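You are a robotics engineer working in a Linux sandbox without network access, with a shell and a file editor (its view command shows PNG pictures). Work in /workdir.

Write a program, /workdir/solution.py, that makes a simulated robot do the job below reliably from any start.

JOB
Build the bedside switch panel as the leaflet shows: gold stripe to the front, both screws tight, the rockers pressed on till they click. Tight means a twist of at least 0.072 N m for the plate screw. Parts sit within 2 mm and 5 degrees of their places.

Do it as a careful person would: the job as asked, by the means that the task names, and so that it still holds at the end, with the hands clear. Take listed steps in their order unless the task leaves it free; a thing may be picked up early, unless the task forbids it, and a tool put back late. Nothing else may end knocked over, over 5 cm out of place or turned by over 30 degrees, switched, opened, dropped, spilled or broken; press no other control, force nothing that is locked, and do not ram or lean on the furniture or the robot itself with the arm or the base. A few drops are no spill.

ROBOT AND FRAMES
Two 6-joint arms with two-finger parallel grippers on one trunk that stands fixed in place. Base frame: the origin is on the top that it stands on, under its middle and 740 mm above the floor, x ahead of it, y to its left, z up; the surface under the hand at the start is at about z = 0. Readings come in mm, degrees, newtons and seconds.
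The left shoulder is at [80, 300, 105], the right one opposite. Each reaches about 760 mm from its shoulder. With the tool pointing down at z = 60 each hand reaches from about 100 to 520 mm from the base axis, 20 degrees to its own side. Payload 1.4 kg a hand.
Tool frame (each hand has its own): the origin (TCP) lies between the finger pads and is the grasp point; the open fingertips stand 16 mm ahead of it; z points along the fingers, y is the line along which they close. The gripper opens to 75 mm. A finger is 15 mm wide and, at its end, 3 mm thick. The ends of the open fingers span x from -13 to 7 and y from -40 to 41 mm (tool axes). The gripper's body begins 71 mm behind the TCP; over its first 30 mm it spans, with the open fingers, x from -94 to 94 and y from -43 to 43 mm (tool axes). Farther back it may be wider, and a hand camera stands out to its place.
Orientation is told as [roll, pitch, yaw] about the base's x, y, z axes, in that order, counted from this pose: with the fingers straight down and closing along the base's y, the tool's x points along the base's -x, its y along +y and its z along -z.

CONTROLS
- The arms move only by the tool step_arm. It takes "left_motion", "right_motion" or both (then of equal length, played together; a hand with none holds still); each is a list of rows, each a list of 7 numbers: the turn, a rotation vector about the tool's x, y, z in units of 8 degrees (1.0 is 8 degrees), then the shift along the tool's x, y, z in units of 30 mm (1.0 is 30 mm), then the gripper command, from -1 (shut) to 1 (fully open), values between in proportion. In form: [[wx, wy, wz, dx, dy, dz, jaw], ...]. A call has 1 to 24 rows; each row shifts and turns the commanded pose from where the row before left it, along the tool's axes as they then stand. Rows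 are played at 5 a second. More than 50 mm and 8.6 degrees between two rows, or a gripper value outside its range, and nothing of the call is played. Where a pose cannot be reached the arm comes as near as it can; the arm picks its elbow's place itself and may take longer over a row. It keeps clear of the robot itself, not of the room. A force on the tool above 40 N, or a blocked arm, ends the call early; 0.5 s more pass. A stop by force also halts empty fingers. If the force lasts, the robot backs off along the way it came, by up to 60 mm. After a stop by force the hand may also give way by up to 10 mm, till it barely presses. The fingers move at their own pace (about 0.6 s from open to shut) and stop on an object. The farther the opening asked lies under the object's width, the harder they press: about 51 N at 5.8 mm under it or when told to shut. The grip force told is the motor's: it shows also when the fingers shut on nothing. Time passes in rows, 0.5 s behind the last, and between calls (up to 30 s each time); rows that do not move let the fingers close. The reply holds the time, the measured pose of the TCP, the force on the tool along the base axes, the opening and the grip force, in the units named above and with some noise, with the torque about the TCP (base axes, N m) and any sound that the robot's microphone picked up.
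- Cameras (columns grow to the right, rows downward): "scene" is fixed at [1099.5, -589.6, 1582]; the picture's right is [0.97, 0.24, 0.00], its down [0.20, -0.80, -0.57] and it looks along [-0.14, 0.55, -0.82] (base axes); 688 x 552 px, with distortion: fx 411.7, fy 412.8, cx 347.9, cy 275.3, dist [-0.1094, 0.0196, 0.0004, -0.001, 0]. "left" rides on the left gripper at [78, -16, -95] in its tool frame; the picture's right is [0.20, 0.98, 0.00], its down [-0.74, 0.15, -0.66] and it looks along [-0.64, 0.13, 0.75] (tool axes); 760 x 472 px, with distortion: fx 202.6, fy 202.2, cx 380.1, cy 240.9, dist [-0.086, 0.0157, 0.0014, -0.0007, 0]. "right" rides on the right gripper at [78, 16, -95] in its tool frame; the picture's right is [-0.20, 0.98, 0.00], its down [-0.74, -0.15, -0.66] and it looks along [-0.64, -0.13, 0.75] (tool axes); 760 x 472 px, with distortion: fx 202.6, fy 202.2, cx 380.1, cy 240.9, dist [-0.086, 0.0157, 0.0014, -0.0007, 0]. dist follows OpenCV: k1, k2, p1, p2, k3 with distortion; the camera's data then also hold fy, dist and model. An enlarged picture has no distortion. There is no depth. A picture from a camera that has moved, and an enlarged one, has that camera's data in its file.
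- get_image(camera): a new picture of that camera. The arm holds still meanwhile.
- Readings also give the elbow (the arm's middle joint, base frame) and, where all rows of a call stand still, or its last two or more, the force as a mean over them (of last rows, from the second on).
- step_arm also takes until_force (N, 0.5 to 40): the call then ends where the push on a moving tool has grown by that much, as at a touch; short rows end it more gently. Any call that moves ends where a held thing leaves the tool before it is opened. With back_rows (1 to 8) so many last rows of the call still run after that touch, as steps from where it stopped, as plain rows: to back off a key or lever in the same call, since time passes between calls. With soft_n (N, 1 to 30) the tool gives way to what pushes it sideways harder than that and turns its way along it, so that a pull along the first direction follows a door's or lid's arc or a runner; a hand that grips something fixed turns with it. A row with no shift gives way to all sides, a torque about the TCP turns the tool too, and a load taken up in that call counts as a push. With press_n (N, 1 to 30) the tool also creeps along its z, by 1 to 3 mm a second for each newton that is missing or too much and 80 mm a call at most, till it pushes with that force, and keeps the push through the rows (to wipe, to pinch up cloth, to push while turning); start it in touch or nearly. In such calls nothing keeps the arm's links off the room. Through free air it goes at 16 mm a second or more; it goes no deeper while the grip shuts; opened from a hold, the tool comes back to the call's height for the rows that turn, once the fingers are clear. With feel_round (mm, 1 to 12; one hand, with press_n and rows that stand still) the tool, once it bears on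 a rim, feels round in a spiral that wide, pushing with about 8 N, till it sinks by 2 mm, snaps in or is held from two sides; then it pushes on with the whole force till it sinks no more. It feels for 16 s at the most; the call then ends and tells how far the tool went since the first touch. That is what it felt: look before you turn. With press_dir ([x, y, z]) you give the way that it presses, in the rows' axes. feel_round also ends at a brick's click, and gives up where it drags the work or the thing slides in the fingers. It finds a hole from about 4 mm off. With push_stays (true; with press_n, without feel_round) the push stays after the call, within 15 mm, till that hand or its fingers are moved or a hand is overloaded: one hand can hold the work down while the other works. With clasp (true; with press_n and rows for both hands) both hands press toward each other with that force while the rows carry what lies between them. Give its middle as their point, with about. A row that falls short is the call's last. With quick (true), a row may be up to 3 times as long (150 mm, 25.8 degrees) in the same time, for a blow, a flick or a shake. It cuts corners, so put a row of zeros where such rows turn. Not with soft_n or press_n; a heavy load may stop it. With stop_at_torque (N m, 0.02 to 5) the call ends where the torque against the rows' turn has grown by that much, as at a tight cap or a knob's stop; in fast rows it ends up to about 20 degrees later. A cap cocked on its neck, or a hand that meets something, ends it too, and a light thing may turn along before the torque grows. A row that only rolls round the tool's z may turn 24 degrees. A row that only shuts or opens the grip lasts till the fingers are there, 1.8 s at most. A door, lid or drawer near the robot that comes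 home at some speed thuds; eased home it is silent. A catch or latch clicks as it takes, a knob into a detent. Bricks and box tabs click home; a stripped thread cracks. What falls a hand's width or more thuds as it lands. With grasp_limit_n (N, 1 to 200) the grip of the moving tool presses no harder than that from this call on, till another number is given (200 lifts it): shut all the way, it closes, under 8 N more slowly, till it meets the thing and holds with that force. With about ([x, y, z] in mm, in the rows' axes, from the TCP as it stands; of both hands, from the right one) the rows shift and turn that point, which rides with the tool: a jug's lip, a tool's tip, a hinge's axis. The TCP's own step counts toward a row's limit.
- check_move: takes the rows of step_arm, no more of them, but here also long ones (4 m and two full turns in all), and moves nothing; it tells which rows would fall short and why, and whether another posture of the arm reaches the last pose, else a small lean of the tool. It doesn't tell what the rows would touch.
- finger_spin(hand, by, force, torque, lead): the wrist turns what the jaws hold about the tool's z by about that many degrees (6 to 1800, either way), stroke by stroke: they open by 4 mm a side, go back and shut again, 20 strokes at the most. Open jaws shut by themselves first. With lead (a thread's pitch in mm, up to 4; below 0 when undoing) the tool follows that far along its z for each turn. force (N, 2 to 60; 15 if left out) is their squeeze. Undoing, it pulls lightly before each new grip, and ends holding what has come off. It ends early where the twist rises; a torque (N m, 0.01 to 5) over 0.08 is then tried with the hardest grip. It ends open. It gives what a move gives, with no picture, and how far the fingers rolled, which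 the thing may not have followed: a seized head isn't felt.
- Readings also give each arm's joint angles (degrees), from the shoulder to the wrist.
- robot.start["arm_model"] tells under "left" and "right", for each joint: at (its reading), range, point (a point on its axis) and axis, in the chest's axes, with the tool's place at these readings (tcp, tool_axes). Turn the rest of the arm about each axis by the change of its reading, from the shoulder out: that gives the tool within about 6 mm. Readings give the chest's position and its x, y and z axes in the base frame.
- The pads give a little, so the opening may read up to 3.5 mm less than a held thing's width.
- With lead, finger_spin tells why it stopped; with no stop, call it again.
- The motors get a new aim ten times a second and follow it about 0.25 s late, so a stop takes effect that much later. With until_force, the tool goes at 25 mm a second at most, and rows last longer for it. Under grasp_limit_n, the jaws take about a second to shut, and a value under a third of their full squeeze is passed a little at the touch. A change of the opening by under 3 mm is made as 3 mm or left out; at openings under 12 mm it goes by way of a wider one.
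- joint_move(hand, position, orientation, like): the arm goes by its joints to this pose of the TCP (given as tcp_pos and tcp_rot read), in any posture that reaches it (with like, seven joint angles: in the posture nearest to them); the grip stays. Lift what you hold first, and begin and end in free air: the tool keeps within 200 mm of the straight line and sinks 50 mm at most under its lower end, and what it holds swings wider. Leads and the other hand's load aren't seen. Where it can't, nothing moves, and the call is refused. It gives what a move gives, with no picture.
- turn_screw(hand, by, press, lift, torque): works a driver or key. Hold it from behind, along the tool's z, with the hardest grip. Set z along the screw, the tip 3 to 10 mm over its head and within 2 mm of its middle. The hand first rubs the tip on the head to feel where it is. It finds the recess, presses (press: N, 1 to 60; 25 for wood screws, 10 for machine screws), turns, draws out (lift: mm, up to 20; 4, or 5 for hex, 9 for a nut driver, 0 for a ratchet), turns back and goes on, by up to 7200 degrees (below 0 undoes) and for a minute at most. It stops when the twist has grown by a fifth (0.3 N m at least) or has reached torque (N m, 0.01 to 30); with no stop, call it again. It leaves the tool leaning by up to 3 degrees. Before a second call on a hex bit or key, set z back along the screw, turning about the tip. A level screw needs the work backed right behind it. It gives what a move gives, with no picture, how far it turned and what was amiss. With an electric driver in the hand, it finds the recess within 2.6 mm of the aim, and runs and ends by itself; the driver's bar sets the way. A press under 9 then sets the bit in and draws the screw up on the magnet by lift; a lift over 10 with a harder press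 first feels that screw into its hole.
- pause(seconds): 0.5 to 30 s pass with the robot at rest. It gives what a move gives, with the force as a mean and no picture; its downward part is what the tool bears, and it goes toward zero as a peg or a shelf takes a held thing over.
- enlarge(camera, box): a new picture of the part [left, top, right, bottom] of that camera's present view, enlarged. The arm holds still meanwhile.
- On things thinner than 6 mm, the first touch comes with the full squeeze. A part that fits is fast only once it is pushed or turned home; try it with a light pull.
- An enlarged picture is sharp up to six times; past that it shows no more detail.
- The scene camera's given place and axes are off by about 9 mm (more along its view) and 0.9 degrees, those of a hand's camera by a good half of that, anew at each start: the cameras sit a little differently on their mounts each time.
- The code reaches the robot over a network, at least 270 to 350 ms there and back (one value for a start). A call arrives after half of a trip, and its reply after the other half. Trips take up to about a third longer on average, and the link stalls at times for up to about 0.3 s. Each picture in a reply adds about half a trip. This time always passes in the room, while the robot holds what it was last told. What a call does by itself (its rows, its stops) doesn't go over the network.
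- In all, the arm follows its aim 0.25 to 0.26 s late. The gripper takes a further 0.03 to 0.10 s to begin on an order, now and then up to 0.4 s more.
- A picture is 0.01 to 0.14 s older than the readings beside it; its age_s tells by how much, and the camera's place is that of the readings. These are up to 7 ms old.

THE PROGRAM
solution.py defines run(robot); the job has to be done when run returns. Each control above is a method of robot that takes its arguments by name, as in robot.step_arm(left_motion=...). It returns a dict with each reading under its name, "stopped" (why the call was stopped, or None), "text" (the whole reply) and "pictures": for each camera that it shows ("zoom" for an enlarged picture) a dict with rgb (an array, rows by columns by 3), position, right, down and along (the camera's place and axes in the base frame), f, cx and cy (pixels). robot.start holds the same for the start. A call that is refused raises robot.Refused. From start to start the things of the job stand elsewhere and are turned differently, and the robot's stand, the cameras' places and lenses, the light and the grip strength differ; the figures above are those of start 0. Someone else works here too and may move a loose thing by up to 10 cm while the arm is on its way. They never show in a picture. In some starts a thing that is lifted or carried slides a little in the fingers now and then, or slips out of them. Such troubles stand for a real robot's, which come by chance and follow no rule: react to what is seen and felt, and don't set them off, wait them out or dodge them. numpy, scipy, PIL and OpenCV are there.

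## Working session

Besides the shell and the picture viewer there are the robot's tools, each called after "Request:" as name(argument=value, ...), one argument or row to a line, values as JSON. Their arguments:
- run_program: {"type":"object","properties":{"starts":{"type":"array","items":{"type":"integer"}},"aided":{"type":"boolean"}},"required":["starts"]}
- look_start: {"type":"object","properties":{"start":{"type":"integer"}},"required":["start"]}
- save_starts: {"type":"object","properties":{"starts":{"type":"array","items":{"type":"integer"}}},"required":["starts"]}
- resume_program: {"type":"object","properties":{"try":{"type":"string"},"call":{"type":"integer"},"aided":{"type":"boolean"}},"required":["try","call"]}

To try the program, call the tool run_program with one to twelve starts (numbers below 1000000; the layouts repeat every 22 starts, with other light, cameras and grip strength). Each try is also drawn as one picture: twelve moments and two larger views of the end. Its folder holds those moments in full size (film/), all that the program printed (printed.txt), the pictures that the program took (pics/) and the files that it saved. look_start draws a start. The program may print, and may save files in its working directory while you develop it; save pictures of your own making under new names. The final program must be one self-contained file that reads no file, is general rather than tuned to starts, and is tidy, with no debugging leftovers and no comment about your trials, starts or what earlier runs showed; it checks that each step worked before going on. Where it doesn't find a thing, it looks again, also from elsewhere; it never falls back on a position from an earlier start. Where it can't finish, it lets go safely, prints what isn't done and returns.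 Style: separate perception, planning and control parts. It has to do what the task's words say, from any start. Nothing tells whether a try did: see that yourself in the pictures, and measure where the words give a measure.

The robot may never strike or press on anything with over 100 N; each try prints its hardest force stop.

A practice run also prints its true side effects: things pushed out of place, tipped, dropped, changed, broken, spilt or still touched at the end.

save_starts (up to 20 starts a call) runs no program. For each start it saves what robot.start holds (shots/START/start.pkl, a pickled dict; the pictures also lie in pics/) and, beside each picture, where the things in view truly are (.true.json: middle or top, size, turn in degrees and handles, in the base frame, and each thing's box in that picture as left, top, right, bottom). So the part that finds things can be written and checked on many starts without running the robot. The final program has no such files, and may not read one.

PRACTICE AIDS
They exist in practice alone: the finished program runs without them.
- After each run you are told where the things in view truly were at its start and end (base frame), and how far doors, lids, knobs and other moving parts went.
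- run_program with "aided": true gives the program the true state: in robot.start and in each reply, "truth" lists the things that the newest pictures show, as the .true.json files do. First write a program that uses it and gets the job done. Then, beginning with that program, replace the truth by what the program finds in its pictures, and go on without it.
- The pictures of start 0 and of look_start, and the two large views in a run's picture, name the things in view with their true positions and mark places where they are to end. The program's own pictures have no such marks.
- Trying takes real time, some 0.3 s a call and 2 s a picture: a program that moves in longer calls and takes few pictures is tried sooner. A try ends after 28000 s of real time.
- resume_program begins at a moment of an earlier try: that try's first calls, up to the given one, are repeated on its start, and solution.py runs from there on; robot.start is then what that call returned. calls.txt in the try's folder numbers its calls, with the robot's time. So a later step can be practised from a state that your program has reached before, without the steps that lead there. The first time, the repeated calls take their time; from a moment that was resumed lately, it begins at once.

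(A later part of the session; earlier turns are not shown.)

```bash
cd /workdir; cat src/geom.py src/vision.py
```

```text
import heapq
import itertools
import time

import cv2
import numpy as np
from scipy import ndimage
from scipy.optimize import least_squares
from scipy.spatial import ConvexHull
from scipy.spatial.transform import Rotation

# ======================================================================================
# Geometry and kinematics (mm and degrees; poses are 4 x 4 matrices)
# ======================================================================================

DOWN = np.diag([-1.0, 1.0, -1.0])
X, Y, Z = np.eye(3)


def unit(v):
    return v / (np.linalg.norm(v, axis=-1, keepdims=True) + 1e-12)


def dot(a, b):
    return np.einsum("...i,...i->...", a, b)


def rot(axis, degrees):
    """Rotation matrix about a coordinate axis ('x', 'y' or 'z')."""
    c, s = np.cos(np.radians(degrees)), np.sin(np.radians(degrees))
    i, j = {"x": (1, 2), "y": (2, 0), "z": (0, 1)}[axis]
    R = np.eye(3)
    R[i, i], R[i, j], R[j, i], R[j, j] = c, -s, s, c
    return R


def from_rotvec(degrees):
    return cv2.Rodrigues(np.radians(np.asarray(degrees, float)))[0]


def rotvec(R):
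    return np.degrees(Rotation.from_matrix(R[:3, :3]).as_rotvec())


def pose(p=(0, 0, 0), R=None):
    T = np.eye(4)
    T[:3, 3] = p
    if R is not None:
        T[:3, :3] = R
    return T


def flat_pose(x, y, z, yaw):
    return pose((x, y, z), rot("z", yaw))


def inv(T):
    return pose(-T[:3, :3].T @ T[:3, 3], T[:3, :3].T)


def apply(T, points):
    return np.asarray(points, float) @ T[:3, :3].T + T[:3, 3]


def shifted(T, d):
    return pose(T[:3, 3] + d, T[:3, :3])


def yaw_of(T):
    return np.degrees(np.arctan2(T[1, 0] - T[0, 1], T[0, 0] + T[1, 1]))


def tilt_of(T):
    return np.degrees(np.arccos(np.clip(abs(T[2, 2]), 0, 1)))


def wrap(degrees, period=360.0):
    return (degrees + period / 2) % period - period / 2


def twist(T):
    """Shift and rotation vector of a pose, as six numbers."""
    return np.r_[T[:3, 3], rotvec(T)]


def from_twist(v):
    return pose(v[:3], from_rotvec(v[3:]))


def blend(A, B, t):
    """The pose at fraction t of the straight way from A to B."""
    turn = rotvec(A[:3, :3].T @ B[:3, :3])
    return pose(A[:3, 3] + t * (B[:3, 3] - A[:3, 3]), A[:3, :3] @ from_rotvec(t * turn))


def spread(a, b, step):
    count = int(np.ceil(np.linalg.norm(np.subtract(b, a)) / step)) + 1
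    return np.linspace(a, b, max(count, 2))


def reading_pose(position, angles):
    return pose(position, rot("z", angles[2]) @ rot("y", angles[1]) @ rot("x", angles[0]) @ DOWN)


def reading_angles(T):
    return Rotation.from_matrix(T[:3, :3] @ DOWN).as_euler("xyz", degrees=True)


class Kinematics:
    """One arm: base turn, shoulder, elbow, wrist pitch, wrist swing and tool roll."""

    LOW = np.array([-148.0, -88.0, 2.0, -88.0, 2.0, -118.0])
    HIGH = np.array([173.0, 118.0, 175.0, 88.0, 178.0, 118.0])
    MASSES = np.array([0.0, 1.5, 1.0, 0.35, 0.0, 0.7])
    SHOULDER = (20.0, 105.0)
    UPPER, FORE, WRIST, HAND, OFFSET = 264.0, (245.0, 60.0), 74.0, 166.3, 44.0

    def __init__(self, side):
        self.sign = 1.0 if side == "left" else -1.0
        self.base = np.array([60.0, 300.0 * self.sign, 0.0])

    def frames(self, q):
        """Point and axis of each joint, and the tool's pose."""
        s = self.sign
        R1 = rot("z", -s * q[0])
        R2 = R1 @ rot("y", q[1])
        R3 = R2 @ rot("y", q[2] - 90)
        R4 = R3 @ rot("y", q[3] - 90)
        R5 = R4 @ rot("x", s * (q[4] - 90))
        R6 = R5 @ rot("z", s * q[5])
        p2 = self.base + R1 @ [self.SHOULDER[0], 0, self.SHOULDER[1]]
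        p3 = p2 + R2[:, 2] * self.UPPER
        p4 = p3 + R3 @ [self.FORE[0], 0, self.FORE[1]]
        p5 = p4 - R4[:, 2] * self.WRIST
        tcp = p5 + R6 @ [-self.OFFSET, 0, -self.HAND]
        points = np.array([self.base, p2, p3, p4, p5, p5])
        axes = np.array([-s * R1[:, 2], R1[:, 1], R1[:, 1], R1[:, 1], s * R4[:, 0], s * R5[:, 2]])
        return points, axes, pose(tcp, R6 @ DOWN)

    def forward(self, q):
        return self.frames(q)[2]

    def gravity(self, q):
        """Rough torque of the links' weight on each joint, in N m."""
        points, axes, tool = self.frames(q)
        centres = np.array([points[1], (points[1] + 2 * points[2]) / 3, (points[2] + 2 * points[3]) / 3,
                            points[4], points[4], apply(tool, (-38, 0, -100))])
        pulls = np.cumsum((self.MASSES[:, None] * centres)[::-1], 0)[::-1] - np.cumsum(self.MASSES[::-1])[::-1, None] * points
        return dot(np.cross(pulls, (0, 0, -0.00981)), axes)

    def inverse(self, T):
        """Joint angles (elbow up) and the reach left over in mm, negative when out of reach."""
        s = self.sign
        x, z = T[:3, 0], T[:3, 2]
        p5 = T[:3, 3] - self.OFFSET * x - self.HAND * z - self.base
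        heading = np.arctan2(p5[1], p5[0])
        out = np.array([np.cos(heading), np.sin(heading), 0.0])
        side = np.array([-out[1], out[0], 0.0])
        lean = np.arctan2(z @ out, -z[2])
        swing = np.arcsin(np.clip(z @ side, -1, 1))
        axis5 = np.cos(lean) * out + [0, 0, np.sin(lean)]
        roll = np.arctan2(np.cross(axis5, -x) @ -z, axis5 @ -x)
        r = p5 @ out - self.WRIST * np.sin(lean) - self.SHOULDER[0]
        h = p5[2] + self.WRIST * np.cos(lean) - self.SHOULDER[1]
        fore, span = np.hypot(*self.FORE), np.hypot(r, h)
        bend = np.arccos(np.clip((span ** 2 - self.UPPER ** 2 - fore ** 2) / (2 * self.UPPER * fore), -1, 1))
        q2 = np.arctan2(r, h) - np.arctan2(fore * np.sin(bend), self.UPPER + fore * np.cos(bend))
        q3 = bend + np.arctan2(self.FORE[1], self.FORE[0])
        q = np.degrees([-s * heading, q2, q3, np.pi - lean - q2 - q3, np.pi / 2 + s * swing, s * roll])
        return q, self.UPPER + fore - span

    def margin(self, T):
        """Room left at this pose, in degrees, to the nearest joint limit or the stretched elbow."""
        q, spare = self.inverse(T)
        return min((q - self.LOW).min(), (self.HIGH - q).min(), (spare - 8.0) * 0.7)


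# ======================================================================================
# Perception: pictures, edge models and fitting
# ======================================================================================


class Picture:
    """A picture with its lens. `told` is the camera's pose as read, `pose` as best known."""

    def __init__(self, data):
        self.rgb = np.ascontiguousarray(data["rgb"])
        self.size = np.array(self.rgb.shape[1::-1])
        self.focal = np.array([data["f"], data.get("fy", data["f"])], float)
        self.centre = np.array([data["cx"], data["cy"]], float)
        self.dist = np.array(data.get("dist", np.zeros(5)), float)
        u, _, vt = np.linalg.svd(np.array([data["right"], data["down"], data["along"]], float).T)
        self.told = pose(data["position"], u @ vt)
        self.pose = self.told
        self.hidden_by = []
        self.smooth = cv2.GaussianBlur(self.rgb.astype(np.float32), (0, 0), 0.7)
        self._maps = {}

    def project(self, points):
        """Pixels of base-frame points; far outside the picture for points behind the lens."""
        c = (np.asarray(points, float) - self.pose[:3, 3]) @ self.pose[:3, :3]
        depth = np.maximum(c[..., 2], 1e-3)
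        x, y = c[..., 0] / depth, c[..., 1] / depth
        if self.dist.any():
            k1, k2, p1, p2, _ = self.dist
            r2 = np.minimum(x * x + y * y, 12.0)
            gain = 1 + r2 * (k1 + k2 * r2)
            x, y = x * gain + 2 * p1 * x * y + p2 * (r2 + 2 * x * x), y * gain + p1 * (r2 + 2 * y * y) + 2 * p2 * x * y
        return np.clip(np.stack([x, y], -1) * self.focal + self.centre, -2e4, 2e4)

    def rays(self, uv):
        """Base-frame directions through these pixels."""
        K = np.array([[self.focal[0], 0, self.centre[0]], [0, self.focal[1], self.centre[1]], [0, 0, 1]])
        stop = (cv2.TERM_CRITERIA_COUNT, 30, 0)
        xy = cv2.undistortPointsIter(np.asarray(uv, float).reshape(-1, 1, 2), K, self.dist, None, None, stop)[:, 0]
        return unit(np.c_[xy, np.ones(len(xy))] @ self.pose[:3, :3].T)

    def on_level(self, uv, z):
        d = self.rays(uv)
        return self.pose[:3, 3] + d * ((z - self.pose[2, 3]) / np.minimum(d[:, 2:], -1e-3))

    def inside(self, uv, rim=3):
        return ((uv >= rim) & (uv <= self.size - 1 - rim)).all(-1)

    def read(self, uv):
        """Colours at an array of pixels."""
        flat = np.asarray(uv, np.float32).reshape(-1, 2)
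        rows = np.resize(flat, (-(-len(flat) // 1024), 1024, 2))
        values = cv2.remap(self.smooth, rows, None, cv2.INTER_LINEAR, borderMode=cv2.BORDER_REPLICATE)
        return values.reshape(-1, 3)[:len(flat)].reshape(np.shape(uv)[:-1] + (3,))

    def open_view(self, points):
        """Which points lie in the part of a hand camera's whole view that the hand leaves free."""
        uv = self.project(points)
        return self.inside(uv, 8) & (uv[:, 1] < 215 + np.maximum(np.abs(uv[:, 0] - self.centre[0]) - 150, 0))

    def clear(self, points, others=()):
        """Which points lie in the picture with nothing known in front of them."""
        ok = self.inside(self.project(points))
        for shape, T in list(self.hidden_by) + list(others):
            back = inv(T)
            ok[ok] = ~shape.hides(apply(back, points[ok]), apply(back, self.pose[:3, 3]))
        return ok

    def edge_maps(self, spread):
        """Edge strength (0 to 1) for each of 12 directions, widened by `spread` pixels."""
        if spread not in self._maps:
            shrink = max(1, spread // 2)
            img = cv2.resize(self.smooth, None, fx=1 / shrink, fy=1 / shrink, interpolation=cv2.INTER_AREA)
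            gx, gy = (cv2.Sobel(img, cv2.CV_32F, i, 1 - i, scale=0.125) for i in (1, 0))
            xx, xy, yy = (cv2.blur(dot(a, b), (3, 3)) for a, b in ((gx, gx), (gx, gy), (gy, gy)))
            level = cv2.blur(img.mean(2), (5, 5)) + 25.0
            reach = max(1, round(spread / shrink))
            maps = []
            for a in np.arange(12) * np.pi / 12:
                c, s = np.cos(a), np.sin(a)
                across = np.sqrt(np.maximum(c * c * xx + 2 * c * s * xy + s * s * yy, 0))
                along = np.sqrt(np.maximum(s * s * xx - 2 * c * s * xy + c * c * yy, 0))
                g = (np.maximum(across - 1.8 * along, 0) / level).astype(np.float32)
                g = cv2.dilate(g / (g + 0.06), np.ones((2 * reach - 1,) * 2, np.uint8))
                maps.append(np.pad(cv2.GaussianBlur(g, (0, 0), 0.6 * reach), 1))
            self._maps[spread] = shrink, np.array(maps)
        return self._maps[spread]


class Shape:
    """A thing's edges and the convex solids that hide what lies behind them."""

    def __init__(self):
        self.edges = np.zeros((0, 14))
        self.solids = []
        self.corners = np.zeros((0, 3))

    def line(self, a, b, n1, n2=None, fillet=0.0, weight=1.0):
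        """An edge between faces with these normals; a painted line has only one."""
        row = np.r_[a, b, n1, n1 if n2 is None else n2, fillet, weight]
        self.edges = np.vstack([self.edges, row])
        return self

    def solid(self, points):
        points = np.asarray(points, float)
        planes = np.unique(ConvexHull(points).equations.round(5), axis=0)
        self.solids.append(planes)
        self.corners = np.vstack([self.corners, points])
        return self

    def cuboid(self, xs, ys, zs):
        return self.solid([[x, y, z] for x in xs for y in ys for z in zs])

    def rim(self, xs, ys, z, face=Z, out=1, fillet=0.0, weight=1.0, gap=0.5):
        """A level rectangle of edges: out is 1 round a block, -1 round an opening, 0 for paint."""
        for side, y in zip((-1, 1), ys):
            self.line((xs[0] + gap, y, z), (xs[1] - gap, y, z), face, side * out * Y if out else None, fillet, weight)
        for side, x in zip((-1, 1), xs):
            self.line((x, ys[0] + gap, z), (x, ys[1] - gap, z), face, side * out * X if out else None, fillet, weight)
        return self

    def block(self, xs, ys, zs, fillet=0.0, corner=None, weight=1.0, foot=0.3, filled=True):
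        corner = fillet if corner is None else corner
        self.rim(xs, ys, zs[1], Z, 1, fillet, weight, corner + 0.5)
        if foot:
            self.rim(xs, ys, zs[0], -Z, 1, 0.0, weight * foot, corner + 0.5)
        if zs[1] - zs[0] > 2 * fillet + 3:
            for i, x in zip((-1, 1), xs):
                for j, y in zip((-1, 1), ys):
                    self.line((x, y, zs[0] + 0.5), (x, y, zs[1] - fillet - 0.5), i * X, j * Y, corner, weight)
        return self.cuboid(xs, ys, zs) if filled else self

    def circle(self, centre, radius, face=Z, out=0, fillet=0.0, weight=1.0, count=16):
        for a in np.arange(count) * 2 * np.pi / count:
            radial, along = np.array([np.cos(a), np.sin(a), 0]), np.array([-np.sin(a), np.cos(a), 0])
            middle, half = centre + radius * radial, along * radius * np.pi / count * 0.7
            self.line(middle - half, middle + half, face, out * radial if out else None, fillet, weight)
        return self

    def rod(self, x, y, zs, radius, weight=1.0):
        """An upright cylinder, seen by its two outlines."""
        for a, b in (zs, zs[::-1]):
            self.line((x, y, a), (x, y, b), np.zeros(3), None, radius, weight)
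        ring = [(x + radius * np.cos(a), y + radius * np.sin(a)) for a in np.arange(8) * np.pi / 4]
        return self.solid([(*p, z) for p in ring for z in zs])

    def add(self, other, T=np.eye(4), weight=1.0):
        """Join another shape, standing at pose T in this one's frame."""
        e, R = other.edges, T[:3, :3]
        if weight:
            moved = np.c_[apply(T, e[:, 0:3]), apply(T, e[:, 3:6]), e[:, 6:9] @ R.T, e[:, 9:12] @ R.T,
                          e[:, 12], e[:, 13] * weight]
            self.edges = np.vstack([self.edges, moved])
        for planes in other.solids:
            normals = planes[:, :3] @ R.T
            self.solids.append(np.c_[normals, planes[:, 3] - normals @ T[:3, 3]])
        self.corners = np.vstack([self.corners, apply(T, other.corners)])
        return self

    def hides(self, points, eye, slack=0.12):
        """Whether the way from each point to the eye leads through a solid."""
        hidden = np.zeros(len(points), bool)
        for planes in self.solids:
            start = points @ planes[:, :3].T + planes[:, 3] + slack
            rate = (eye - points) @ planes[:, :3].T
            t = -start / np.where(np.abs(rate) < 1e-9, 1e-9, rate)
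            enter = np.where(rate < 0, t, 0).max(1, initial=0)
            leave = np.where(rate >= 0, t, 1).min(1, initial=1)
            hidden |= enter < leave
        return hidden

    def outline(self, index, fraction, eye):
        """Points, directions and weights of edge samples as they show from the eye."""
        e = self.edges[index]
        n1, n2, fillet = e[:, 6:9], e[:, 9:12], e[:, 12:13]
        along = unit(e[:, 3:6] - e[:, 0:3])
        points = e[:, 0:3] + fraction[:, None] * (e[:, 3:6] - e[:, 0:3])
        view = unit(eye - points)
        f1, f2 = dot(n1, view), dot(n2, view)
        is_rod, is_paint = ~n1.any(1), dot(n1, n2) > 0.99
        crease = (np.minimum(f1, f2) > 0) & ~is_paint
        sideways = unit(np.cross(along, view))
        sideways *= np.where(is_rod | (dot(sideways, n1 + n2) > 0), 1, -1)[:, None]
        bulge = np.where(crease[:, None], unit(n1 + n2), sideways)
        points = points + fillet * (bulge - (n1 + n2))
        weight = e[:, 13] * (is_rod | (np.maximum(f1, f2) > 0.08)) * np.where(crease & (fillet[:, 0] > 0.4), 0.25, 1)
        return points, along, weight, points + fillet * (n1 + n2 + is_rod[:, None] * 0.1 * bulge) * 0.6

    def samples(self, T, pic, step, others=()):
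        """Edge samples about `step` pixels apart that the picture shows of this shape at pose T."""
        a, b = self.edges[:, 0:3], self.edges[:, 3:6]
        distance = np.linalg.norm(apply(T, (a + b) / 2) - pic.pose[:3, 3], axis=1)
        length = np.linalg.norm(b - a, axis=1) * pic.focal[0] / np.maximum(distance, 60)
        count = np.clip(np.round(length / step), 1, 200).astype(int)
        index = np.repeat(np.arange(len(a)), count)
        fraction = (np.arange(len(index)) - np.repeat(np.cumsum(count) - count, count) + 0.5) / count[index]
        eye = apply(inv(T), pic.pose[:3, 3])
        _, _, weight, outer = self.outline(index, fraction, eye)
        ok = weight > 0
        ok[ok] = pic.clear(apply(T, outer[ok]), others)
        ok[ok] = ~self.hides(outer[ok], eye)
        return index[ok], fraction[ok], np.minimum(length / step, 1)[index[ok]]


class Trace:
    """The visible edge samples of a shape in one picture."""

    def __init__(self, shape, T, pic, step=6.0, others=()):
        self.pic = pic
        self.index, self.fraction, share = shape.samples(T, pic, step, others)
        local, along, weight, _ = shape.outline(self.index, self.fraction, apply(inv(T), pic.pose[:3, 3]))
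        self.points, self.weight = apply(T, local), weight * share
        self.uv = pic.project(self.points)
        self.slope = np.stack([pic.project(self.points + 0.1 * a) - self.uv for a in np.eye(3)], -1) * 10
        tangent = unit(np.einsum("nij,nj->ni", self.slope, along @ T[:3, :3].T))
        self.normal = np.c_[-tangent[:, 1], tangent[:, 0]]

    def motion(self, centre):
        """Pixel motion (n x 2 x 6) for shifts in mm and turns in degrees about the centre."""
        turn = np.cross((self.points - centre)[:, None, :], self.slope) * np.pi / 180
        return np.concatenate([self.slope, turn], 2)

    def peaks(self, reach, keep=4):
        """Offsets along the normals, and strengths from 0 to 1, of the picture's edges near each sample."""
        steps = np.arange(-reach - 2, reach + 3)
        line = self.uv[:, None] + steps[:, None] * self.normal[:, None]
        tangent = np.c_[self.normal[:, 1], -self.normal[:, 0]][:, None]
        colours = sum(self.pic.read(line + t * tangent) for t in (-2, -1, 0, 1, 2)) / 5
        slope = np.linalg.norm(colours[:, 2:] - colours[:, :-2], axis=2) / 2
        level = ndimage.uniform_filter1d(colours.mean(2), 5, axis=1)[:, 2:-2] + 25.0
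        before, here, after = slope[:, :-2], slope[:, 1:-1], slope[:, 2:]
        strength = np.maximum(here - 0.8, 0) / level * ((here > before) & (here >= after))
        strength *= self.pic.inside(line[:, 2:-2], 1)
        offset = steps[2:-2] + 0.5 * (before - after) / np.minimum(before - 2 * here + after, -1e-6)
        best = np.argsort(-strength, axis=1)[:, :keep]
        strength = np.take_along_axis(strength, best, 1)
        return np.take_along_axis(offset, best, 1), strength / (strength + 0.05)


class Fit:
    """A fitted pose, its covariance (shift, then turn, base axes) and the share of edges that were found."""

    def __init__(self, T, covariance, support, amount):
        self.pose, self.covariance, self.support, self.amount = T, covariance, support, amount


def nudged(T, v):
    """T shifted, and turned about its own origin, along the base axes."""
    return pose(T[:3, 3] + v[:3], from_rotvec(v[3:]) @ T[:3, :3])


def difference(T, T0):
    return np.r_[T[:3, 3] - T0[:3, 3], rotvec(T[:3, :3] @ T0[:3, :3].T)]


def refine(shape, T, pics, sigma, others=(), prior=None, reach=0.0):
    """Pull a shape's pose onto the edges, from up to `reach` mm off. sigma says how far it may lie from the prior."""
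    prior = T if prior is None else prior
    sigma = np.asarray(sigma, float)
    stiffness = np.diag(sigma ** -2.0) if sigma.ndim == 1 else np.linalg.inv(sigma)
    normal, support, amount = stiffness, 0.0, 0.0
    scale = max(pic.focal[0] / max(np.linalg.norm(T[:3, 3] - pic.pose[:3, 3]), 120) for pic in pics)
    finest = max(1.0, 0.17 * scale)
    for width in np.geomspace(max(4 * finest, 0.6 * reach * scale), finest, 3):
        traces = [t for t in (Trace(shape, T, p, 6.0, others) for p in pics) if len(t.uv)]
        if not traces:
            break
        offsets, strengths = map(np.vstack, zip(*(t.peaks(int(2.5 * width) + 1) for t in traces)))
        J = np.vstack([np.einsum("ni,nij->nj", t.normal, t.motion(T[:3, 3])) for t in traces])
        weight = np.concatenate([t.weight for t in traces])
        away, v = difference(T, prior), np.zeros(6)
        for w in np.linspace(width, 0.65 * width, 6):
            misfit = offsets - (J @ v)[:, None]
            belief = strengths * np.exp(-0.5 * (misfit / w) ** 2)
            belief /= belief.sum(1, keepdims=True) + 0.3
            trust = weight * belief.sum(1) / (6.0 * w * w)
            target = (belief * offsets).sum(1) / (belief.sum(1) + 1e-9)
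            normal = J.T @ (J * trust[:, None]) + stiffness
            v = np.linalg.solve(normal, J.T @ (trust * target) - stiffness @ away)
        T = nudged(T, v)
        hit = (strengths * np.exp(-0.5 * ((offsets - (J @ v)[:, None]) / (1.2 * finest)) ** 2)).max(1)
        support, amount = weight @ hit / weight.sum(), weight.sum()
    return Fit(T, np.linalg.inv(normal), support, amount)


def lattice(**ranges):
    """All combinations of offsets; each of x, y, z, roll, pitch, yaw is given as (reach, step)."""
    axes = []
    for name in ("x", "y", "z", "roll", "pitch", "yaw"):
        reach, step = ranges.get(name, (0, 1))
        n = int(np.ceil(reach / step - 1e-6))
        axes.append(np.arange(-n, n + 1) * step)
    return np.stack(np.meshgrid(*axes, indexing="ij"), -1).reshape(-1, 6)


def score_offsets(shape, T, pics, offsets, blur, others=(), most=260):
    """How well the shape's edges meet the pictures' edges, for each small offset from T; blur in mm."""
    total, amount = np.zeros(len(offsets)), 1e-6
    for pic in pics:
        trace = Trace(shape, T, pic, 8.0, others)
        if len(trace.uv) < 4:
            continue
        pick = np.linspace(0, len(trace.uv) - 1, min(most, len(trace.uv))).astype(int)
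        scale = np.median(np.linalg.norm(trace.slope, axis=(1, 2))) / np.sqrt(2)
        shrink, maps = pic.edge_maps(int(np.clip(round(blur * scale), 1, 10)))
        motion = (trace.motion(T[:3, 3])[pick] / shrink).astype(np.float32)
        uv = ((trace.uv[pick] + 0.5) / shrink + 1).astype(np.float32)
        turn = np.round(np.arctan2(trace.normal[pick, 1], trace.normal[pick, 0]) * 12 / np.pi).astype(int) % 12
        weight = trace.weight[pick] * len(trace.uv) / len(pick)
        for i in range(0, len(offsets), 4000):
            chunk = offsets[i:i + 4000].astype(np.float32)
            u = np.clip(uv[:, 0] + chunk @ motion[:, 0].T, 0, maps.shape[2] - 1).astype(int)
            v = np.clip(uv[:, 1] + chunk @ motion[:, 1].T, 0, maps.shape[1] - 1).astype(int)
            total[i:i + 4000] += maps[turn, v, u] @ weight
        amount += weight.sum()
    return total / amount


def best_apart(offsets, scores, count, apart):
    """Indices of the best-scoring offsets that lie at least `apart` (six numbers) from one another."""
    scores, chosen = scores.copy(), []
    while len(chosen) < count and np.isfinite(scores.max()):
        chosen.append(int(scores.argmax()))
        scores[(np.abs(offsets - offsets[chosen[-1]]) <= apart).all(1)] = -np.inf
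    return chosen


def locate(shape, T, pics, offsets, blur, sigma, others=(), tries=3):
    """Search the offsets round T, refine the best few and return the best fit."""
    scores = score_offsets(shape, T, pics, offsets, blur, others)
    apart = np.r_[[1.6 * blur] * 3, [4.0] * 3]
    fits = [refine(shape, nudged(T, offsets[i]), pics, sigma, others, T, blur)
            for i in best_apart(offsets, scores, tries, apart)]
    return max(fits, key=lambda fit: fit.support)
```

```bash
cd /workdir; cat src/parts.py src/things.py src/calib.py
```

```text
# ======================================================================================
# The things of the job (origin in the middle of the underside, front toward -y)
# ======================================================================================

BOX_SIZE, WALL, FLOOR, LEDGE = np.array([269.0, 105.0, 47.0]), 3.8, 6.0, 39.8
GRID_TOP, COVER_TOP, FLANGE, MODULE_TOP = LEDGE + 5.0, 55.0, 15.6, 26.3
SLOTS = (-87.5, -62.5, -37.5, -12.5, 12.5, 37.5, 75.0)
SCREW_X, SCREW_LENGTH, SHANK, HEAD, BLOCK_TOP = 120.0, 25.0, 20.0, 4.2, 11.8
TRAY_HALF, TRAY_FLOOR, TRAY_RIM, BATTENS = np.array([140.0, 135.5]), 4.0, 9.0, 14.0


def box_shape():
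    x, y, z = BOX_SIZE / (2, 2, 1)
    s = Shape().block((-x, x), (-y, y), (0, z), fillet=0.3, corner=1.7, filled=False).cuboid((-x, x), (-y, y), (0, FLOOR))
    s.rim((WALL - x, x - WALL), (WALL - y, y - WALL), z, out=-1)
    s.rim((WALL - x, x - WALL), (WALL - y, y - WALL), FLOOR, out=0, weight=0.4)
    s.block((-29.5, 29.5), (-13.5, 13.5), (FLOOR, 10.6), corner=1.5, foot=1, filled=False)
    s.rim((-26.5, 26.5), (-10.5, 10.5), 10.6, out=-1).rim((-26.5, 26.5), (-10.5, 10.5), FLOOR, out=0)
    for k in (-1, 1):
        s.cuboid((-x, x), (k * y, k * (y - WALL)), (0, z)).cuboid((k * x, k * (x - WALL)), (-y, y), (0, z))
        s.cuboid((-29.5, 29.5), (k * 10.5, k * 13.5), (FLOOR, 10.6)).cuboid((k * 26.5, k * 29.5), (-13.5, 13.5), (FLOOR, 10.6))
        s.block(sorted((k * 104, k * (x - 2))), (-30, 30), (FLOOR, LEDGE), foot=1)
        s.circle((k * SCREW_X, 0, LEDGE), 2.7, out=-1)
        s.rod(k * 110, 19, (LEDGE + 0.5, LEDGE + 5), 3).circle((k * 110, 19, 46.7), 1.5, out=1, count=8)
    return s


def grid_shape():
    s = Shape().block((-128, 128), (-30, 30), (0, 5), fillet=0.3, corner=2, foot=1, filled=False)
    bars = (-100, -75, -50, -25, 0, 25, 50, 100)
    for a, b in zip(bars, bars[1:]):
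        s.rim((a + 1.25, b - 1.25), (-20.5, 20.5), 5, Z, -1).rim((a + 1.25, b - 1.25), (-20.5, 20.5), 0, -Z, -1)
    for a in bars[1:-1]:
        s.cuboid((a - 1.25, a + 1.25), (-20.5, 20.5), (0, 5))
    for k in (-1, 1):
        s.cuboid((-128, 128), (k * 20.5, k * 30), (0, 5)).cuboid((k * 98.75, k * 128), (-30, 30), (0, 5))
        s.circle((k * SCREW_X, 0, 5), 3.4, out=-1).circle((k * 110, 19, 5), 3.6, out=-1)
    return s


def cover_shape():
    x, y = BOX_SIZE[:2] / 2
    s = Shape().block((-x, x), (-y, y), (0, 8), fillet=0.5, corner=3, foot=1, filled=False)
    s.rim((-100.75, 100.75), (-24.25, 24.25), 8, Z, -1).rim((-100.75, 100.75), (-24.25, 24.25), 0, -Z, -1)
    s.rim((-100.3, 100.3), (-42, -38), 8, out=0)
    for k in (-1, 1):
        s.cuboid((-x, x), (k * 24.25, k * y), (0, 8)).cuboid((k * 100.75, k * x), (-y, y), (0, 8))
        s.circle((k * SCREW_X, 0, 8), 3.4, out=-1)
    return s


def terminal_shape():
    s = Shape().block((-26, 26), (-10, 10), (0, 20), fillet=0.5, foot=1)
    for k in range(-2, 3):
        s.circle((10 * k, 0, 20.1), 2.8)
    return s


def module_shape(half):
    s = Shape().block((1.15 - half, half - 1.15), (-20.3, 20.3), (0, FLANGE), corner=0.5, foot=0.6)
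    s.block((-half, half), (-28, 28), (FLANGE, FLANGE + 2), foot=1)
    return s.block((-half, half), (-23.6, 23.6), (FLANGE + 2, MODULE_TOP), fillet=1, foot=0.5)


def switch_shape():
    return module_shape(12.2).block((-5, 5), (-7.5, 7.5), (MODULE_TOP, 30.5), fillet=0.8, foot=1)


def jack_shape():
    s, mouth = module_shape(12.2), [(-6, 4.85), (6, 4.85), (6, -4.05), (3, -4.05), (3, -6.4), (-3, -6.4), (-3, -4.05), (-6, -4.05)]
    for a, b in zip(mouth, mouth[1:] + mouth[:1]):
        s.line((*a, MODULE_TOP + 0.1), (*b, MODULE_TOP + 0.1), Z)
    return s


def socket_shape():
    s = module_shape(24.7).circle((0, 0, MODULE_TOP + 0.1), 19.5, weight=0.5, count=32)
    return s.circle((-9.5, 0, MODULE_TOP + 0.1), 2.6).circle((9.5, 0, MODULE_TOP + 0.1), 2.6)


def rocker_shape():
    return Shape().block((-11, 11), (-22, 22), (0, 11), fillet=1, foot=1)


def screw_shape():
    s = Shape().rod(0, 0, (1, SHANK - 1), 2.48).rod(0, 0, (SHANK + 0.3, SCREW_LENGTH - 1.2), HEAD, weight=2)
    return s.circle((0, 0, SHANK), HEAD, -Z, 1).circle((0, 0, SCREW_LENGTH), HEAD, Z, 1, fillet=1.35, count=24).circle((0, 0, 0), 2.48, -Z, 1, 0.5)


def block_shape():
    return Shape().block((-35, 35), (-11, 11), (0, BLOCK_TOP), fillet=0.6, corner=2, foot=1)


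def leaflet_shape():
    """The leaning leaflet with its two dark drawings; the origin lies under the middle of its lower edge."""
    board = Shape().rim((-210, 210), (0, 297), 0, out=0).cuboid((-210, 210), (0, 297), (-6, 0))
    board.rim((12.8, 188.4), (10.6, 78.2), 0, out=0, weight=2).rim((36, 165.6), (29.8, 59), 0, out=0, weight=2)
    drawing = [(-164, 39.4), (-52.8, 10.6), (-36.8, 41), (-37.2, 58.2), (-146.8, 85.8), (-163.2, 56.6)]
    for a, b in zip(drawing, drawing[1:] + drawing[:1]):
        board.line((*a, 0), (*b, 0), Z, weight=2)
    return Shape().add(board, pose((0, 0, 5.5), rot("x", 60)))


def hand_shape(width):
    """The gripper in its tool frame: the fingers' edges, and solids for the fingers and the body."""
    s = Shape()
    for k in (-1, 1):
        def at(x, y, z):
            return np.array([x, k * (width / 2 + y), z])
        ridge = [at(6, 3.92, 12), at(6, 8.1, -11.6), at(6, 17.84, -35)]
        for a, b in zip(ridge, ridge[1:]):
            out = unit(np.cross(b - a, X))
            s.line(a, b, X, unit(out * np.sign(out[1]) * k - 0.5 * X), 1.5)
        s.line(at(6.26, 0.6, 15.6), at(6.26, 2.0, 15.6), X, Z, weight=3)
        s.line(at(-8.6, 0.2, 13), at(-33, 1.0, -15), -k * Y, unit(np.array([-1, 0, 0.7])))
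        s.line(at(4, 0.2, 15.9), at(-7.6, 0.2, 15.9), -k * Y, Z)
        levels = [[at(6, 0, z), at(6, y, z), at(x, 0, z), at(x, 2.5, z)] for x, y, z in FINGER]
        for a, b in zip(levels, levels[1:]):
            s.solid(a + b)
    return s.cuboid((-94, 6), (-48, 48), (-101, -70))


TIP = np.array([0.0, 0.0, 15.0])
FINGER = ((-7.5, 3.0, 15.7), (-30, 8.0, -12), (-74, 28.0, -58), (-88, 26.0, -70))


class Grip:
    """A way to hold a thing. The fingers close along its y (turn 0 or 180) or along its x (90 or 270) and
    lean about that line; their lowest corner is at `floor`, and the pads' middle over `centre`."""

    PAD = np.array([(x, 0, z) for z in np.arange(15.7, -9, -0.5) for x in np.arange(6, 0.815 * z - 20.3, -0.5)])

    def __init__(self, turn, lean, centre, width, floor, top):
        self.turn, self.lean, self.centre, self.width = turn, lean, np.array(centre, float), width
        R = rot("z", turn) @ rot("y", -lean) @ DOWN
        pad = self.PAD @ R.T
        rise = floor - pad[:, 2].min()
        touch = pad[pad[:, 2] + rise <= top].mean(0)
        self.pose = pose((centre[0] - touch[0], centre[1] - touch[1], rise), R)
        self.cost = abs(lean) + (lean / 10) ** 2 + abs(centre[0]) / 8

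    def squared(self, held):
        """A thing's pose in the tool's frame once the closing pads have squared and centred it."""
        at = (*self.centre, self.pose[2, 3] - 12)
        R = from_rotvec(np.degrees(np.cross(held[:3, :3] @ self.pose[:3, 1], Y))) @ held[:3, :3]
        return pose(apply(held, at) * (1, 0, 1) - R @ at, R)


def grips(turns, centres, width, floor, top, leans=range(-25, 41, 5)):
    return [Grip(t, a, c, width, floor, top) for t in turns for c in centres for a in leans]


ACROSS_Y, ACROSS_X, MIDDLE = (0, 180), (90, 270), [(0, 0)]


class Kind:
    """A sort of part: its edges, the blocks that it fills, its places in the box and the ways to hold it."""

    def __init__(self, name, shape, blocks, seats, ways, entry=0.0, symmetric=False, drop=0.0, plug=None):
        self.name, self.shape, self.blocks, self.grips = name, shape, blocks, ways
        self.seats = [pose(p) for p in seats]
        self.turns = (0, 180) if symmetric else (0,)
        self.entry, self.drop, self.plug = entry, drop, plug
        self.low, self.high = np.min(blocks, (0, 2)), np.max(blocks, (0, 2))
        self.corners = np.array(list(itertools.product(*zip(self.low, self.high))))
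        self.skin = np.array([p for xs, ys, zs in blocks for y in ys for p in spread((xs[0], y, zs[0]), (xs[1], y, zs[0]), 20)])

    def dipped(self, side):
        """The pose in which the lower corner on this side of the plug hangs low, just inside its opening."""
        if not side.any():
            return np.eye(4)
        corner = side * (*self.plug, 0)
        about_y, about_x = np.degrees((0.9, 1.1) / np.array(self.plug)) * side[:2]
        return pose(corner - 0.7 * side, rot("y", about_y) @ rot("x", -about_x)) @ pose(-corner)


def both(half):
    return -half, half


def frame_blocks(outer, inner, zs):
    (x, y), (u, v) = outer, inner
    return [(both(x), (-y, -v), zs), (both(x), (v, y), zs), ((-x, -u), both(y), zs), ((u, x), both(y), zs)]


def module_kind(name, shape, half, slots, symmetric, extra=()):
    blocks = [(both(half), both(28), (0, FLANGE + 2)), (both(half), both(23.5), (0, MODULE_TOP)), *extra]
    ways = grips(ACROSS_Y, MIDDLE, 47, FLANGE + 5, MODULE_TOP) + grips(ACROSS_X, MIDDLE, 2 * half, FLANGE + 5, MODULE_TOP)
    return Kind(name, shape, blocks, [(x, 0, GRID_TOP - FLANGE) for x in slots], ways, FLANGE, symmetric, 9.0, (half - 1.15, 20.3))


BOX = Kind("box", box_shape(), frame_blocks(BOX_SIZE[:2] / 2, BOX_SIZE[:2] / 2 - WALL, (0, BOX_SIZE[2]))
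           + [(both(134), both(52), (0, FLOOR)), ((-134, -104), both(30), (0, LEDGE)), ((104, 134), both(30), (0, LEDGE))], [],
           grips(ACROSS_Y, [(x, y) for x in range(-99, 100, 33) for y in both(50.6)], WALL, 24, 47, range(0, 41, 10)))
TERMINAL = Kind("terminal block", terminal_shape(), [(both(26), both(10), (0, 20))], [(0, 0, FLOOR)],
                grips(ACROSS_Y, MIDDLE, 20, 11, 20) + grips(ACROSS_X, MIDDLE, 52, 11, 20), 4.6, symmetric=True, plug=(26, 10))
GRID = Kind("grid frame", grid_shape(), frame_blocks((128, 30), (98.75, 20.5), (0, 5)), [(0, 0, LEDGE)],
            grips(ACROSS_Y, [(x, 0) for x in (0, -40, 40)], 60, -2, 5)
            + grips(ACROSS_X, [(x, 0) for x in (0, -25, 25, -50, 50)], 2.5, -1.5, 5), 7.2)
SWITCH = module_kind("switch module", switch_shape(), 12.2, SLOTS[:5], True, [(both(5), both(8), (0, 30.4))])
JACK = module_kind("telephone jack module", jack_shape(), 12.2, SLOTS[5:6], False)
SOCKET = module_kind("socket module", socket_shape(), 24.7, SLOTS[6:], True)
COVER = Kind("cover plate", cover_shape(), frame_blocks(BOX_SIZE[:2] / 2, (100.75, 24.25), (0, 8)), [(0, 0, BOX_SIZE[2])],
             grips(ACROSS_Y, [(x, y) for x in (0, -40, 40) for y in both(38.4)], 28.3, 3.5, 8, range(-10, 21, 5)), 8.5, drop=7.0)
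SCREW = Kind("screw", screw_shape(), [(both(3.5), both(3.5), (0, SCREW_LENGTH))], [(x, 0, COVER_TOP - SHANK) for x in both(SCREW_X)],
             grips((0,), MIDDLE, 2 * HEAD, SHANK, SCREW_LENGTH - 1, (0, 5, 10, 15, 20)), SHANK)
BLOCK = Kind("screw block", block_shape(), [(both(35), both(11), (0, BLOCK_TOP))], [], [], symmetric=True)
ROCKER = Kind("switch rocker", rocker_shape(), [(both(11), both(22), (0, 11))], [(x, 0, GRID_TOP - FLANGE + MODULE_TOP) for x in SLOTS[:5]],
              grips(ACROSS_Y, MIDDLE, 44, 3, 11) + grips(ACROSS_X, MIDDLE, 22, 5, 11), 4.2, symmetric=True, drop=2.0)


class Thing:
    """A part: its pose in the base frame while it is loose, or its seat in the box's frame once it is in."""

    def __init__(self, kind, T):
        self.kind, self.pose, self.seat, self.key = kind, T, None, object()


class Scene:
    """What is known of the table."""

    def __init__(self):
        self.box, self.leaflet, self.trays, self.things, self.fixtures = None, None, [], [], []
        self.give = 0.0

    def pose_of(self, thing, box=None):
        return thing.pose if thing.seat is None else (self.box if box is None else box) @ thing.seat

    def surroundings(self, without=None):
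        """Everything but the box and what is in it; the arm may come `give` nearer to the leaflet than it likes."""
        board = both(210 - self.give), (0, 297 - self.give), (-6 - self.give, -self.give)
        found = Obstacles().add(self.leaflet @ pose((0, 0, 5.5), rot("x", 60)), *board)
        for T in self.trays:
            for block in frame_blocks(TRAY_HALF, TRAY_HALF - 3, (0, TRAY_RIM)) + [(*map(both, TRAY_HALF), (0, TRAY_FLOOR))]:
                found.add(T, *block)
        for fixture in self.fixtures:
            found.add(*fixture)
        for thing in self.things:
            if thing.seat is None and thing is not without:
                for block in thing.kind.blocks:
                    found.add(thing.pose, *block)
        return found

    def assembly(self, without=None):
        """The box and what is in it, in the box's frame."""
        found = Obstacles()
        for kind, T in [(BOX, np.eye(4))] + [(t.kind, t.seat) for t in self.things if t.seat is not None and t is not without]:
            for block in kind.blocks:
                found.add(T, *block)
        return found

    def assembly_shape(self, weights=None):
        """The box and what is in it; `weights` says how much each kind's edges count."""
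        shape = Shape()
        for kind, T in [(BOX, np.eye(4))] + [(t.kind, t.seat) for t in self.things if t.seat is not None]:
            shape.add(kind.shape, T, 1.0 if weights is None else weights.get(kind, 0.0))
        return shape

    def level_at(self, p):
        on_tray = any((np.abs(apply(inv(T), p)[:2]) < TRAY_HALF).all() for T in self.trays)
        return TRAY_FLOOR * on_tray

    def loose(self, kind):
        return [thing for thing in self.things if thing.kind is kind and thing.seat is None]

    def holds(self, kind):
        return [thing for thing in self.things if thing.kind is kind and thing.seat is not None]

    def obstacles(self, without=None):
        return self.surroundings(without).joined(self.assembly(without), self.box)


class Calibration:
    """What one arm's readings leave out: joint offsets, give and play, the seat of the base and of the camera."""

    # Rows: offsets (deg), give (deg per N m), play with the motor's push, play with gravity, base, camera.
    MEAN = np.array([[0, 0, 0, 0, 0, 0], [0, 0.05, 0.04, 0.35, 0.3, 0.02], [-0.18, -0.06, -0.01, -0.03, -0.07, -0.07],
                     [0, 0, 0, 0.15, 0.12, 0.08], [0, 0, -1, 0, -0.8, 0], [0, 0, 0, 0, 0, 0]], float)
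    SPREAD = np.array([[0.5, 0.6, 0.6, 3.0, 1.5, 2.0], [0.01, 0.02, 0.03, 0.12, 0.15, 0.1], [0.03] * 6,
                       [0.01, 0.01, 0.01, 0.15, 0.06, 0.05], [12, 5, 4, 0.2, 0.35, 0.05], [4, 4, 4, 0.6, 0.6, 0.6]])
    JITTER = np.array([0.07, 0.03, 0.03, 0.07, 0.05, 0.05])

    def __init__(self, kinematics, mount):
        self.kinematics, self.mount = kinematics, mount
        self.values = self.MEAN.copy()
        self.covariance = np.diag(self.SPREAD.ravel() ** 2)

    def terms(self, q, lag):
        load = self.kinematics.gravity(q)
        return np.array([np.ones(6), load, np.tanh(lag / 0.2), np.tanh(load / 0.05)])

    def error(self, q, lag):
        """True joint angles less the read ones; lag is how far the command leads each joint."""
        return (self.terms(q, lag) * self.values[:4]).sum(0)

    @property
    def seat(self):
        foot = pose(self.kinematics.base)
        return foot @ from_twist(self.values[4]) @ inv(foot)

    @property
    def lens(self):
        """The camera's pose in the tool's frame."""
        return self.mount @ from_twist(self.values[5])

    def tool(self, q, lag=np.zeros(6)):
        return self.seat @ self.kinematics.forward(q + self.error(q, lag))

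    def joints(self, T):
        """The joint readings that put the tool truly at T."""
        q = self.kinematics.inverse(inv(self.seat) @ T)[0]
        return q - self.error(q - self.values[0], np.zeros(6))

    def slopes(self, q, lag, point):
        """How a point that rides with the camera moves and turns with each of the 36 values."""
        terms, seat = self.terms(q, lag), self.seat
        pivots, axes, tool = self.kinematics.frames(q + (terms * self.values[:4]).sum(0))
        camera = seat @ tool @ self.lens
        joints = turning(apply(seat, pivots), axes @ seat[:3, :3].T, point)
        return np.hstack([joints * t for t in terms] + [moving(pose(self.kinematics.base), point), moving(camera, point)])

    def doubt(self, q, lag, point):
        """Covariance of the pose of a thing at this point, as the camera would see it."""
        J = self.slopes(q, lag, point)
        return J @ self.covariance @ J.T + (J[:, :6] * self.JITTER ** 2) @ J[:, :6].T


def turning(pivots, axes, point):
    """Shift and turn (6 x n) at a point for one degree about each axis."""
    return np.hstack([np.cross(axes, point - pivots) * np.pi / 180, axes]).T


def moving(T, point):
    """Shift and turn (6 x 6) at a point for a millimetre along, and a degree about, each axis of T."""
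    return np.hstack([np.vstack([T[:3, :3], np.zeros((3, 3))]), turning(T[:3, 3], T[:3, :3].T, point)])


class Survey:
    """Adjusts an arm's calibration, and the places of the things it has seen, to all of its sightings."""

    FLOOR = np.diag([0.2, 0.2, 0.2, 0.06, 0.06, 0.04]) ** 2
    LEVEL = np.array([300.0, 300.0, 0.15, 0.05, 0.05, 100.0])

    def __init__(self, calibration):
        self.calibration = calibration
        self.places, self.firsts, self.sightings, self.grips = {}, {}, [], []

    def add(self, key, level, shot, fit):
        """A thing that lies flat at this level, and has not moved since it got this key, was fitted in a shot."""
        if key not in self.places:
            self.places[key] = self.firsts[key] = flat_pose(*fit.pose[:2, 3], level, yaw_of(fit.pose))
        self.sightings.append((key, shot.q, shot.lag, inv(shot.camera) @ fit.pose, fit.covariance))

    def add_fingers(self, lens, fit):
        """The fingers were fitted in the tool's frame, with the camera taken to sit at `lens`."""
        self.grips.append((inv(lens) @ fit.pose, fit.covariance + np.diag([0.3, 0.15, 0.3, 0.15, 0.3, 0.2]) ** 2))

    def adjust(self, rounds=3):
        c, keys = self.calibration, list(self.places)
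        size = 36 + 6 * len(keys)
        for _ in range(rounds):
            weights = np.r_[c.SPREAD.ravel(), np.tile(self.LEVEL, len(keys))] ** -2.0
            away = np.concatenate([(c.values - c.MEAN).ravel()] + [difference(self.places[k], self.firsts[k]) for k in keys])
            normal, pull = np.diag(weights), -weights * away
            for columns, J, misfit, covariance in self.equations(keys):
                W = np.linalg.inv(covariance)
                W /= max(1.0, np.sqrt(misfit @ W @ misfit / 16.0))
                normal[np.ix_(columns, columns)] += J.T @ W @ J
                pull[columns] -= J.T @ W @ misfit
            covariance = np.linalg.solve(normal, np.eye(size))
            step = covariance @ pull
            c.values, c.covariance = c.values + step[:36].reshape(6, 6), covariance[:36, :36]
            for i, key in enumerate(keys):
                self.places[key] = nudged(self.places[key], step[36 + 6 * i:42 + 6 * i])

    def equations(self, keys):
        c = self.calibration
        home = np.array([0.0, 25.0, 76.0, 79.0, 90.0, 0.0])
        at = c.tool(home)[:3, 3]
        yield np.arange(30), c.slopes(home, np.zeros(6), at)[:3, :30], at - c.kinematics.forward(home)[:3, 3], 9.0 * np.eye(3)
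        for seen, covariance in self.grips:
            yield np.arange(30, 36), moving(c.lens, np.zeros(3)), twist(c.lens @ seen), covariance
        for key, q, lag, seen, covariance in self.sightings:
            T = c.tool(q, lag) @ c.lens @ seen
            J = c.slopes(q, lag, T[:3, 3])
            columns = np.r_[:36, 36 + 6 * keys.index(key) + np.arange(6)]
            noise = 2 * covariance + self.FLOOR + (J[:, :6] * c.JITTER ** 2) @ J[:, :6].T
            yield columns, np.hstack([J, -np.eye(6)]), difference(T, self.places[key]), noise


def spot(calibration, shot, shape, guess, shift, turn, others=()):
    """Fit a thing that lies flat within about `shift` mm and `turn` degrees of the guess."""
    doubt = calibration.doubt(shot.q, shot.lag, guess[:3, 3]) + np.diag([shift, shift, 0.5, 0.1, 0.1, turn]) ** 2
    reach = np.sqrt(np.diag(doubt)) * 1.4
    pic = shot.pictures[0]
    step = max(1.0, reach[0] / 9, 2.0 * np.linalg.norm(guess[:3, 3] - pic.pose[:3, 3]) / pic.focal[0])
    swing = min(2.5, np.degrees(step / min(np.abs(shape.corners[:, :2]).max(), 100)))
    offsets = lattice(x=(reach[0], step), y=(reach[1], step), z=(reach[2] - step / 2, 1.3 * step), yaw=(reach[5] - swing / 2, swing))
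    return locate(shape, guess, shot.pictures, offsets, step, doubt, others)


def spot_held(shot, shape, tool, held, shift):
    """Fit a thing between the fingers, where it may have slid by about `shift` mm or swung round the pads."""
    shape, frame = Shape().add(shape, held), np.kron(np.eye(2), tool[:3, :3])

    def fitted(swing, rock):
        offsets = lattice(x=(shift, 1), y=(shift, 1), z=(shift, 1), pitch=(swing - 1, 2.5)) @ frame.T
        doubt = np.array([shift, 0.7 * shift, shift, rock, swing, rock])
        return locate(shape, tool, shot.pictures, offsets, 1.0, frame @ np.diag(doubt ** 2) @ frame.T)

    fit = fitted(max(1.5 * shift, 3.0), 1.5)
    if np.ptp(shape.corners, axis=0).max() < 100:
        firm = fitted(0.04, 0.04)
        if abs(twist(inv(tool) @ fit.pose)[4]) < 2.5 and firm.support > fit.support - 0.1 or firm.support > fit.support:
            fit = firm
    fit.pose = fit.pose @ held
    return fit
```

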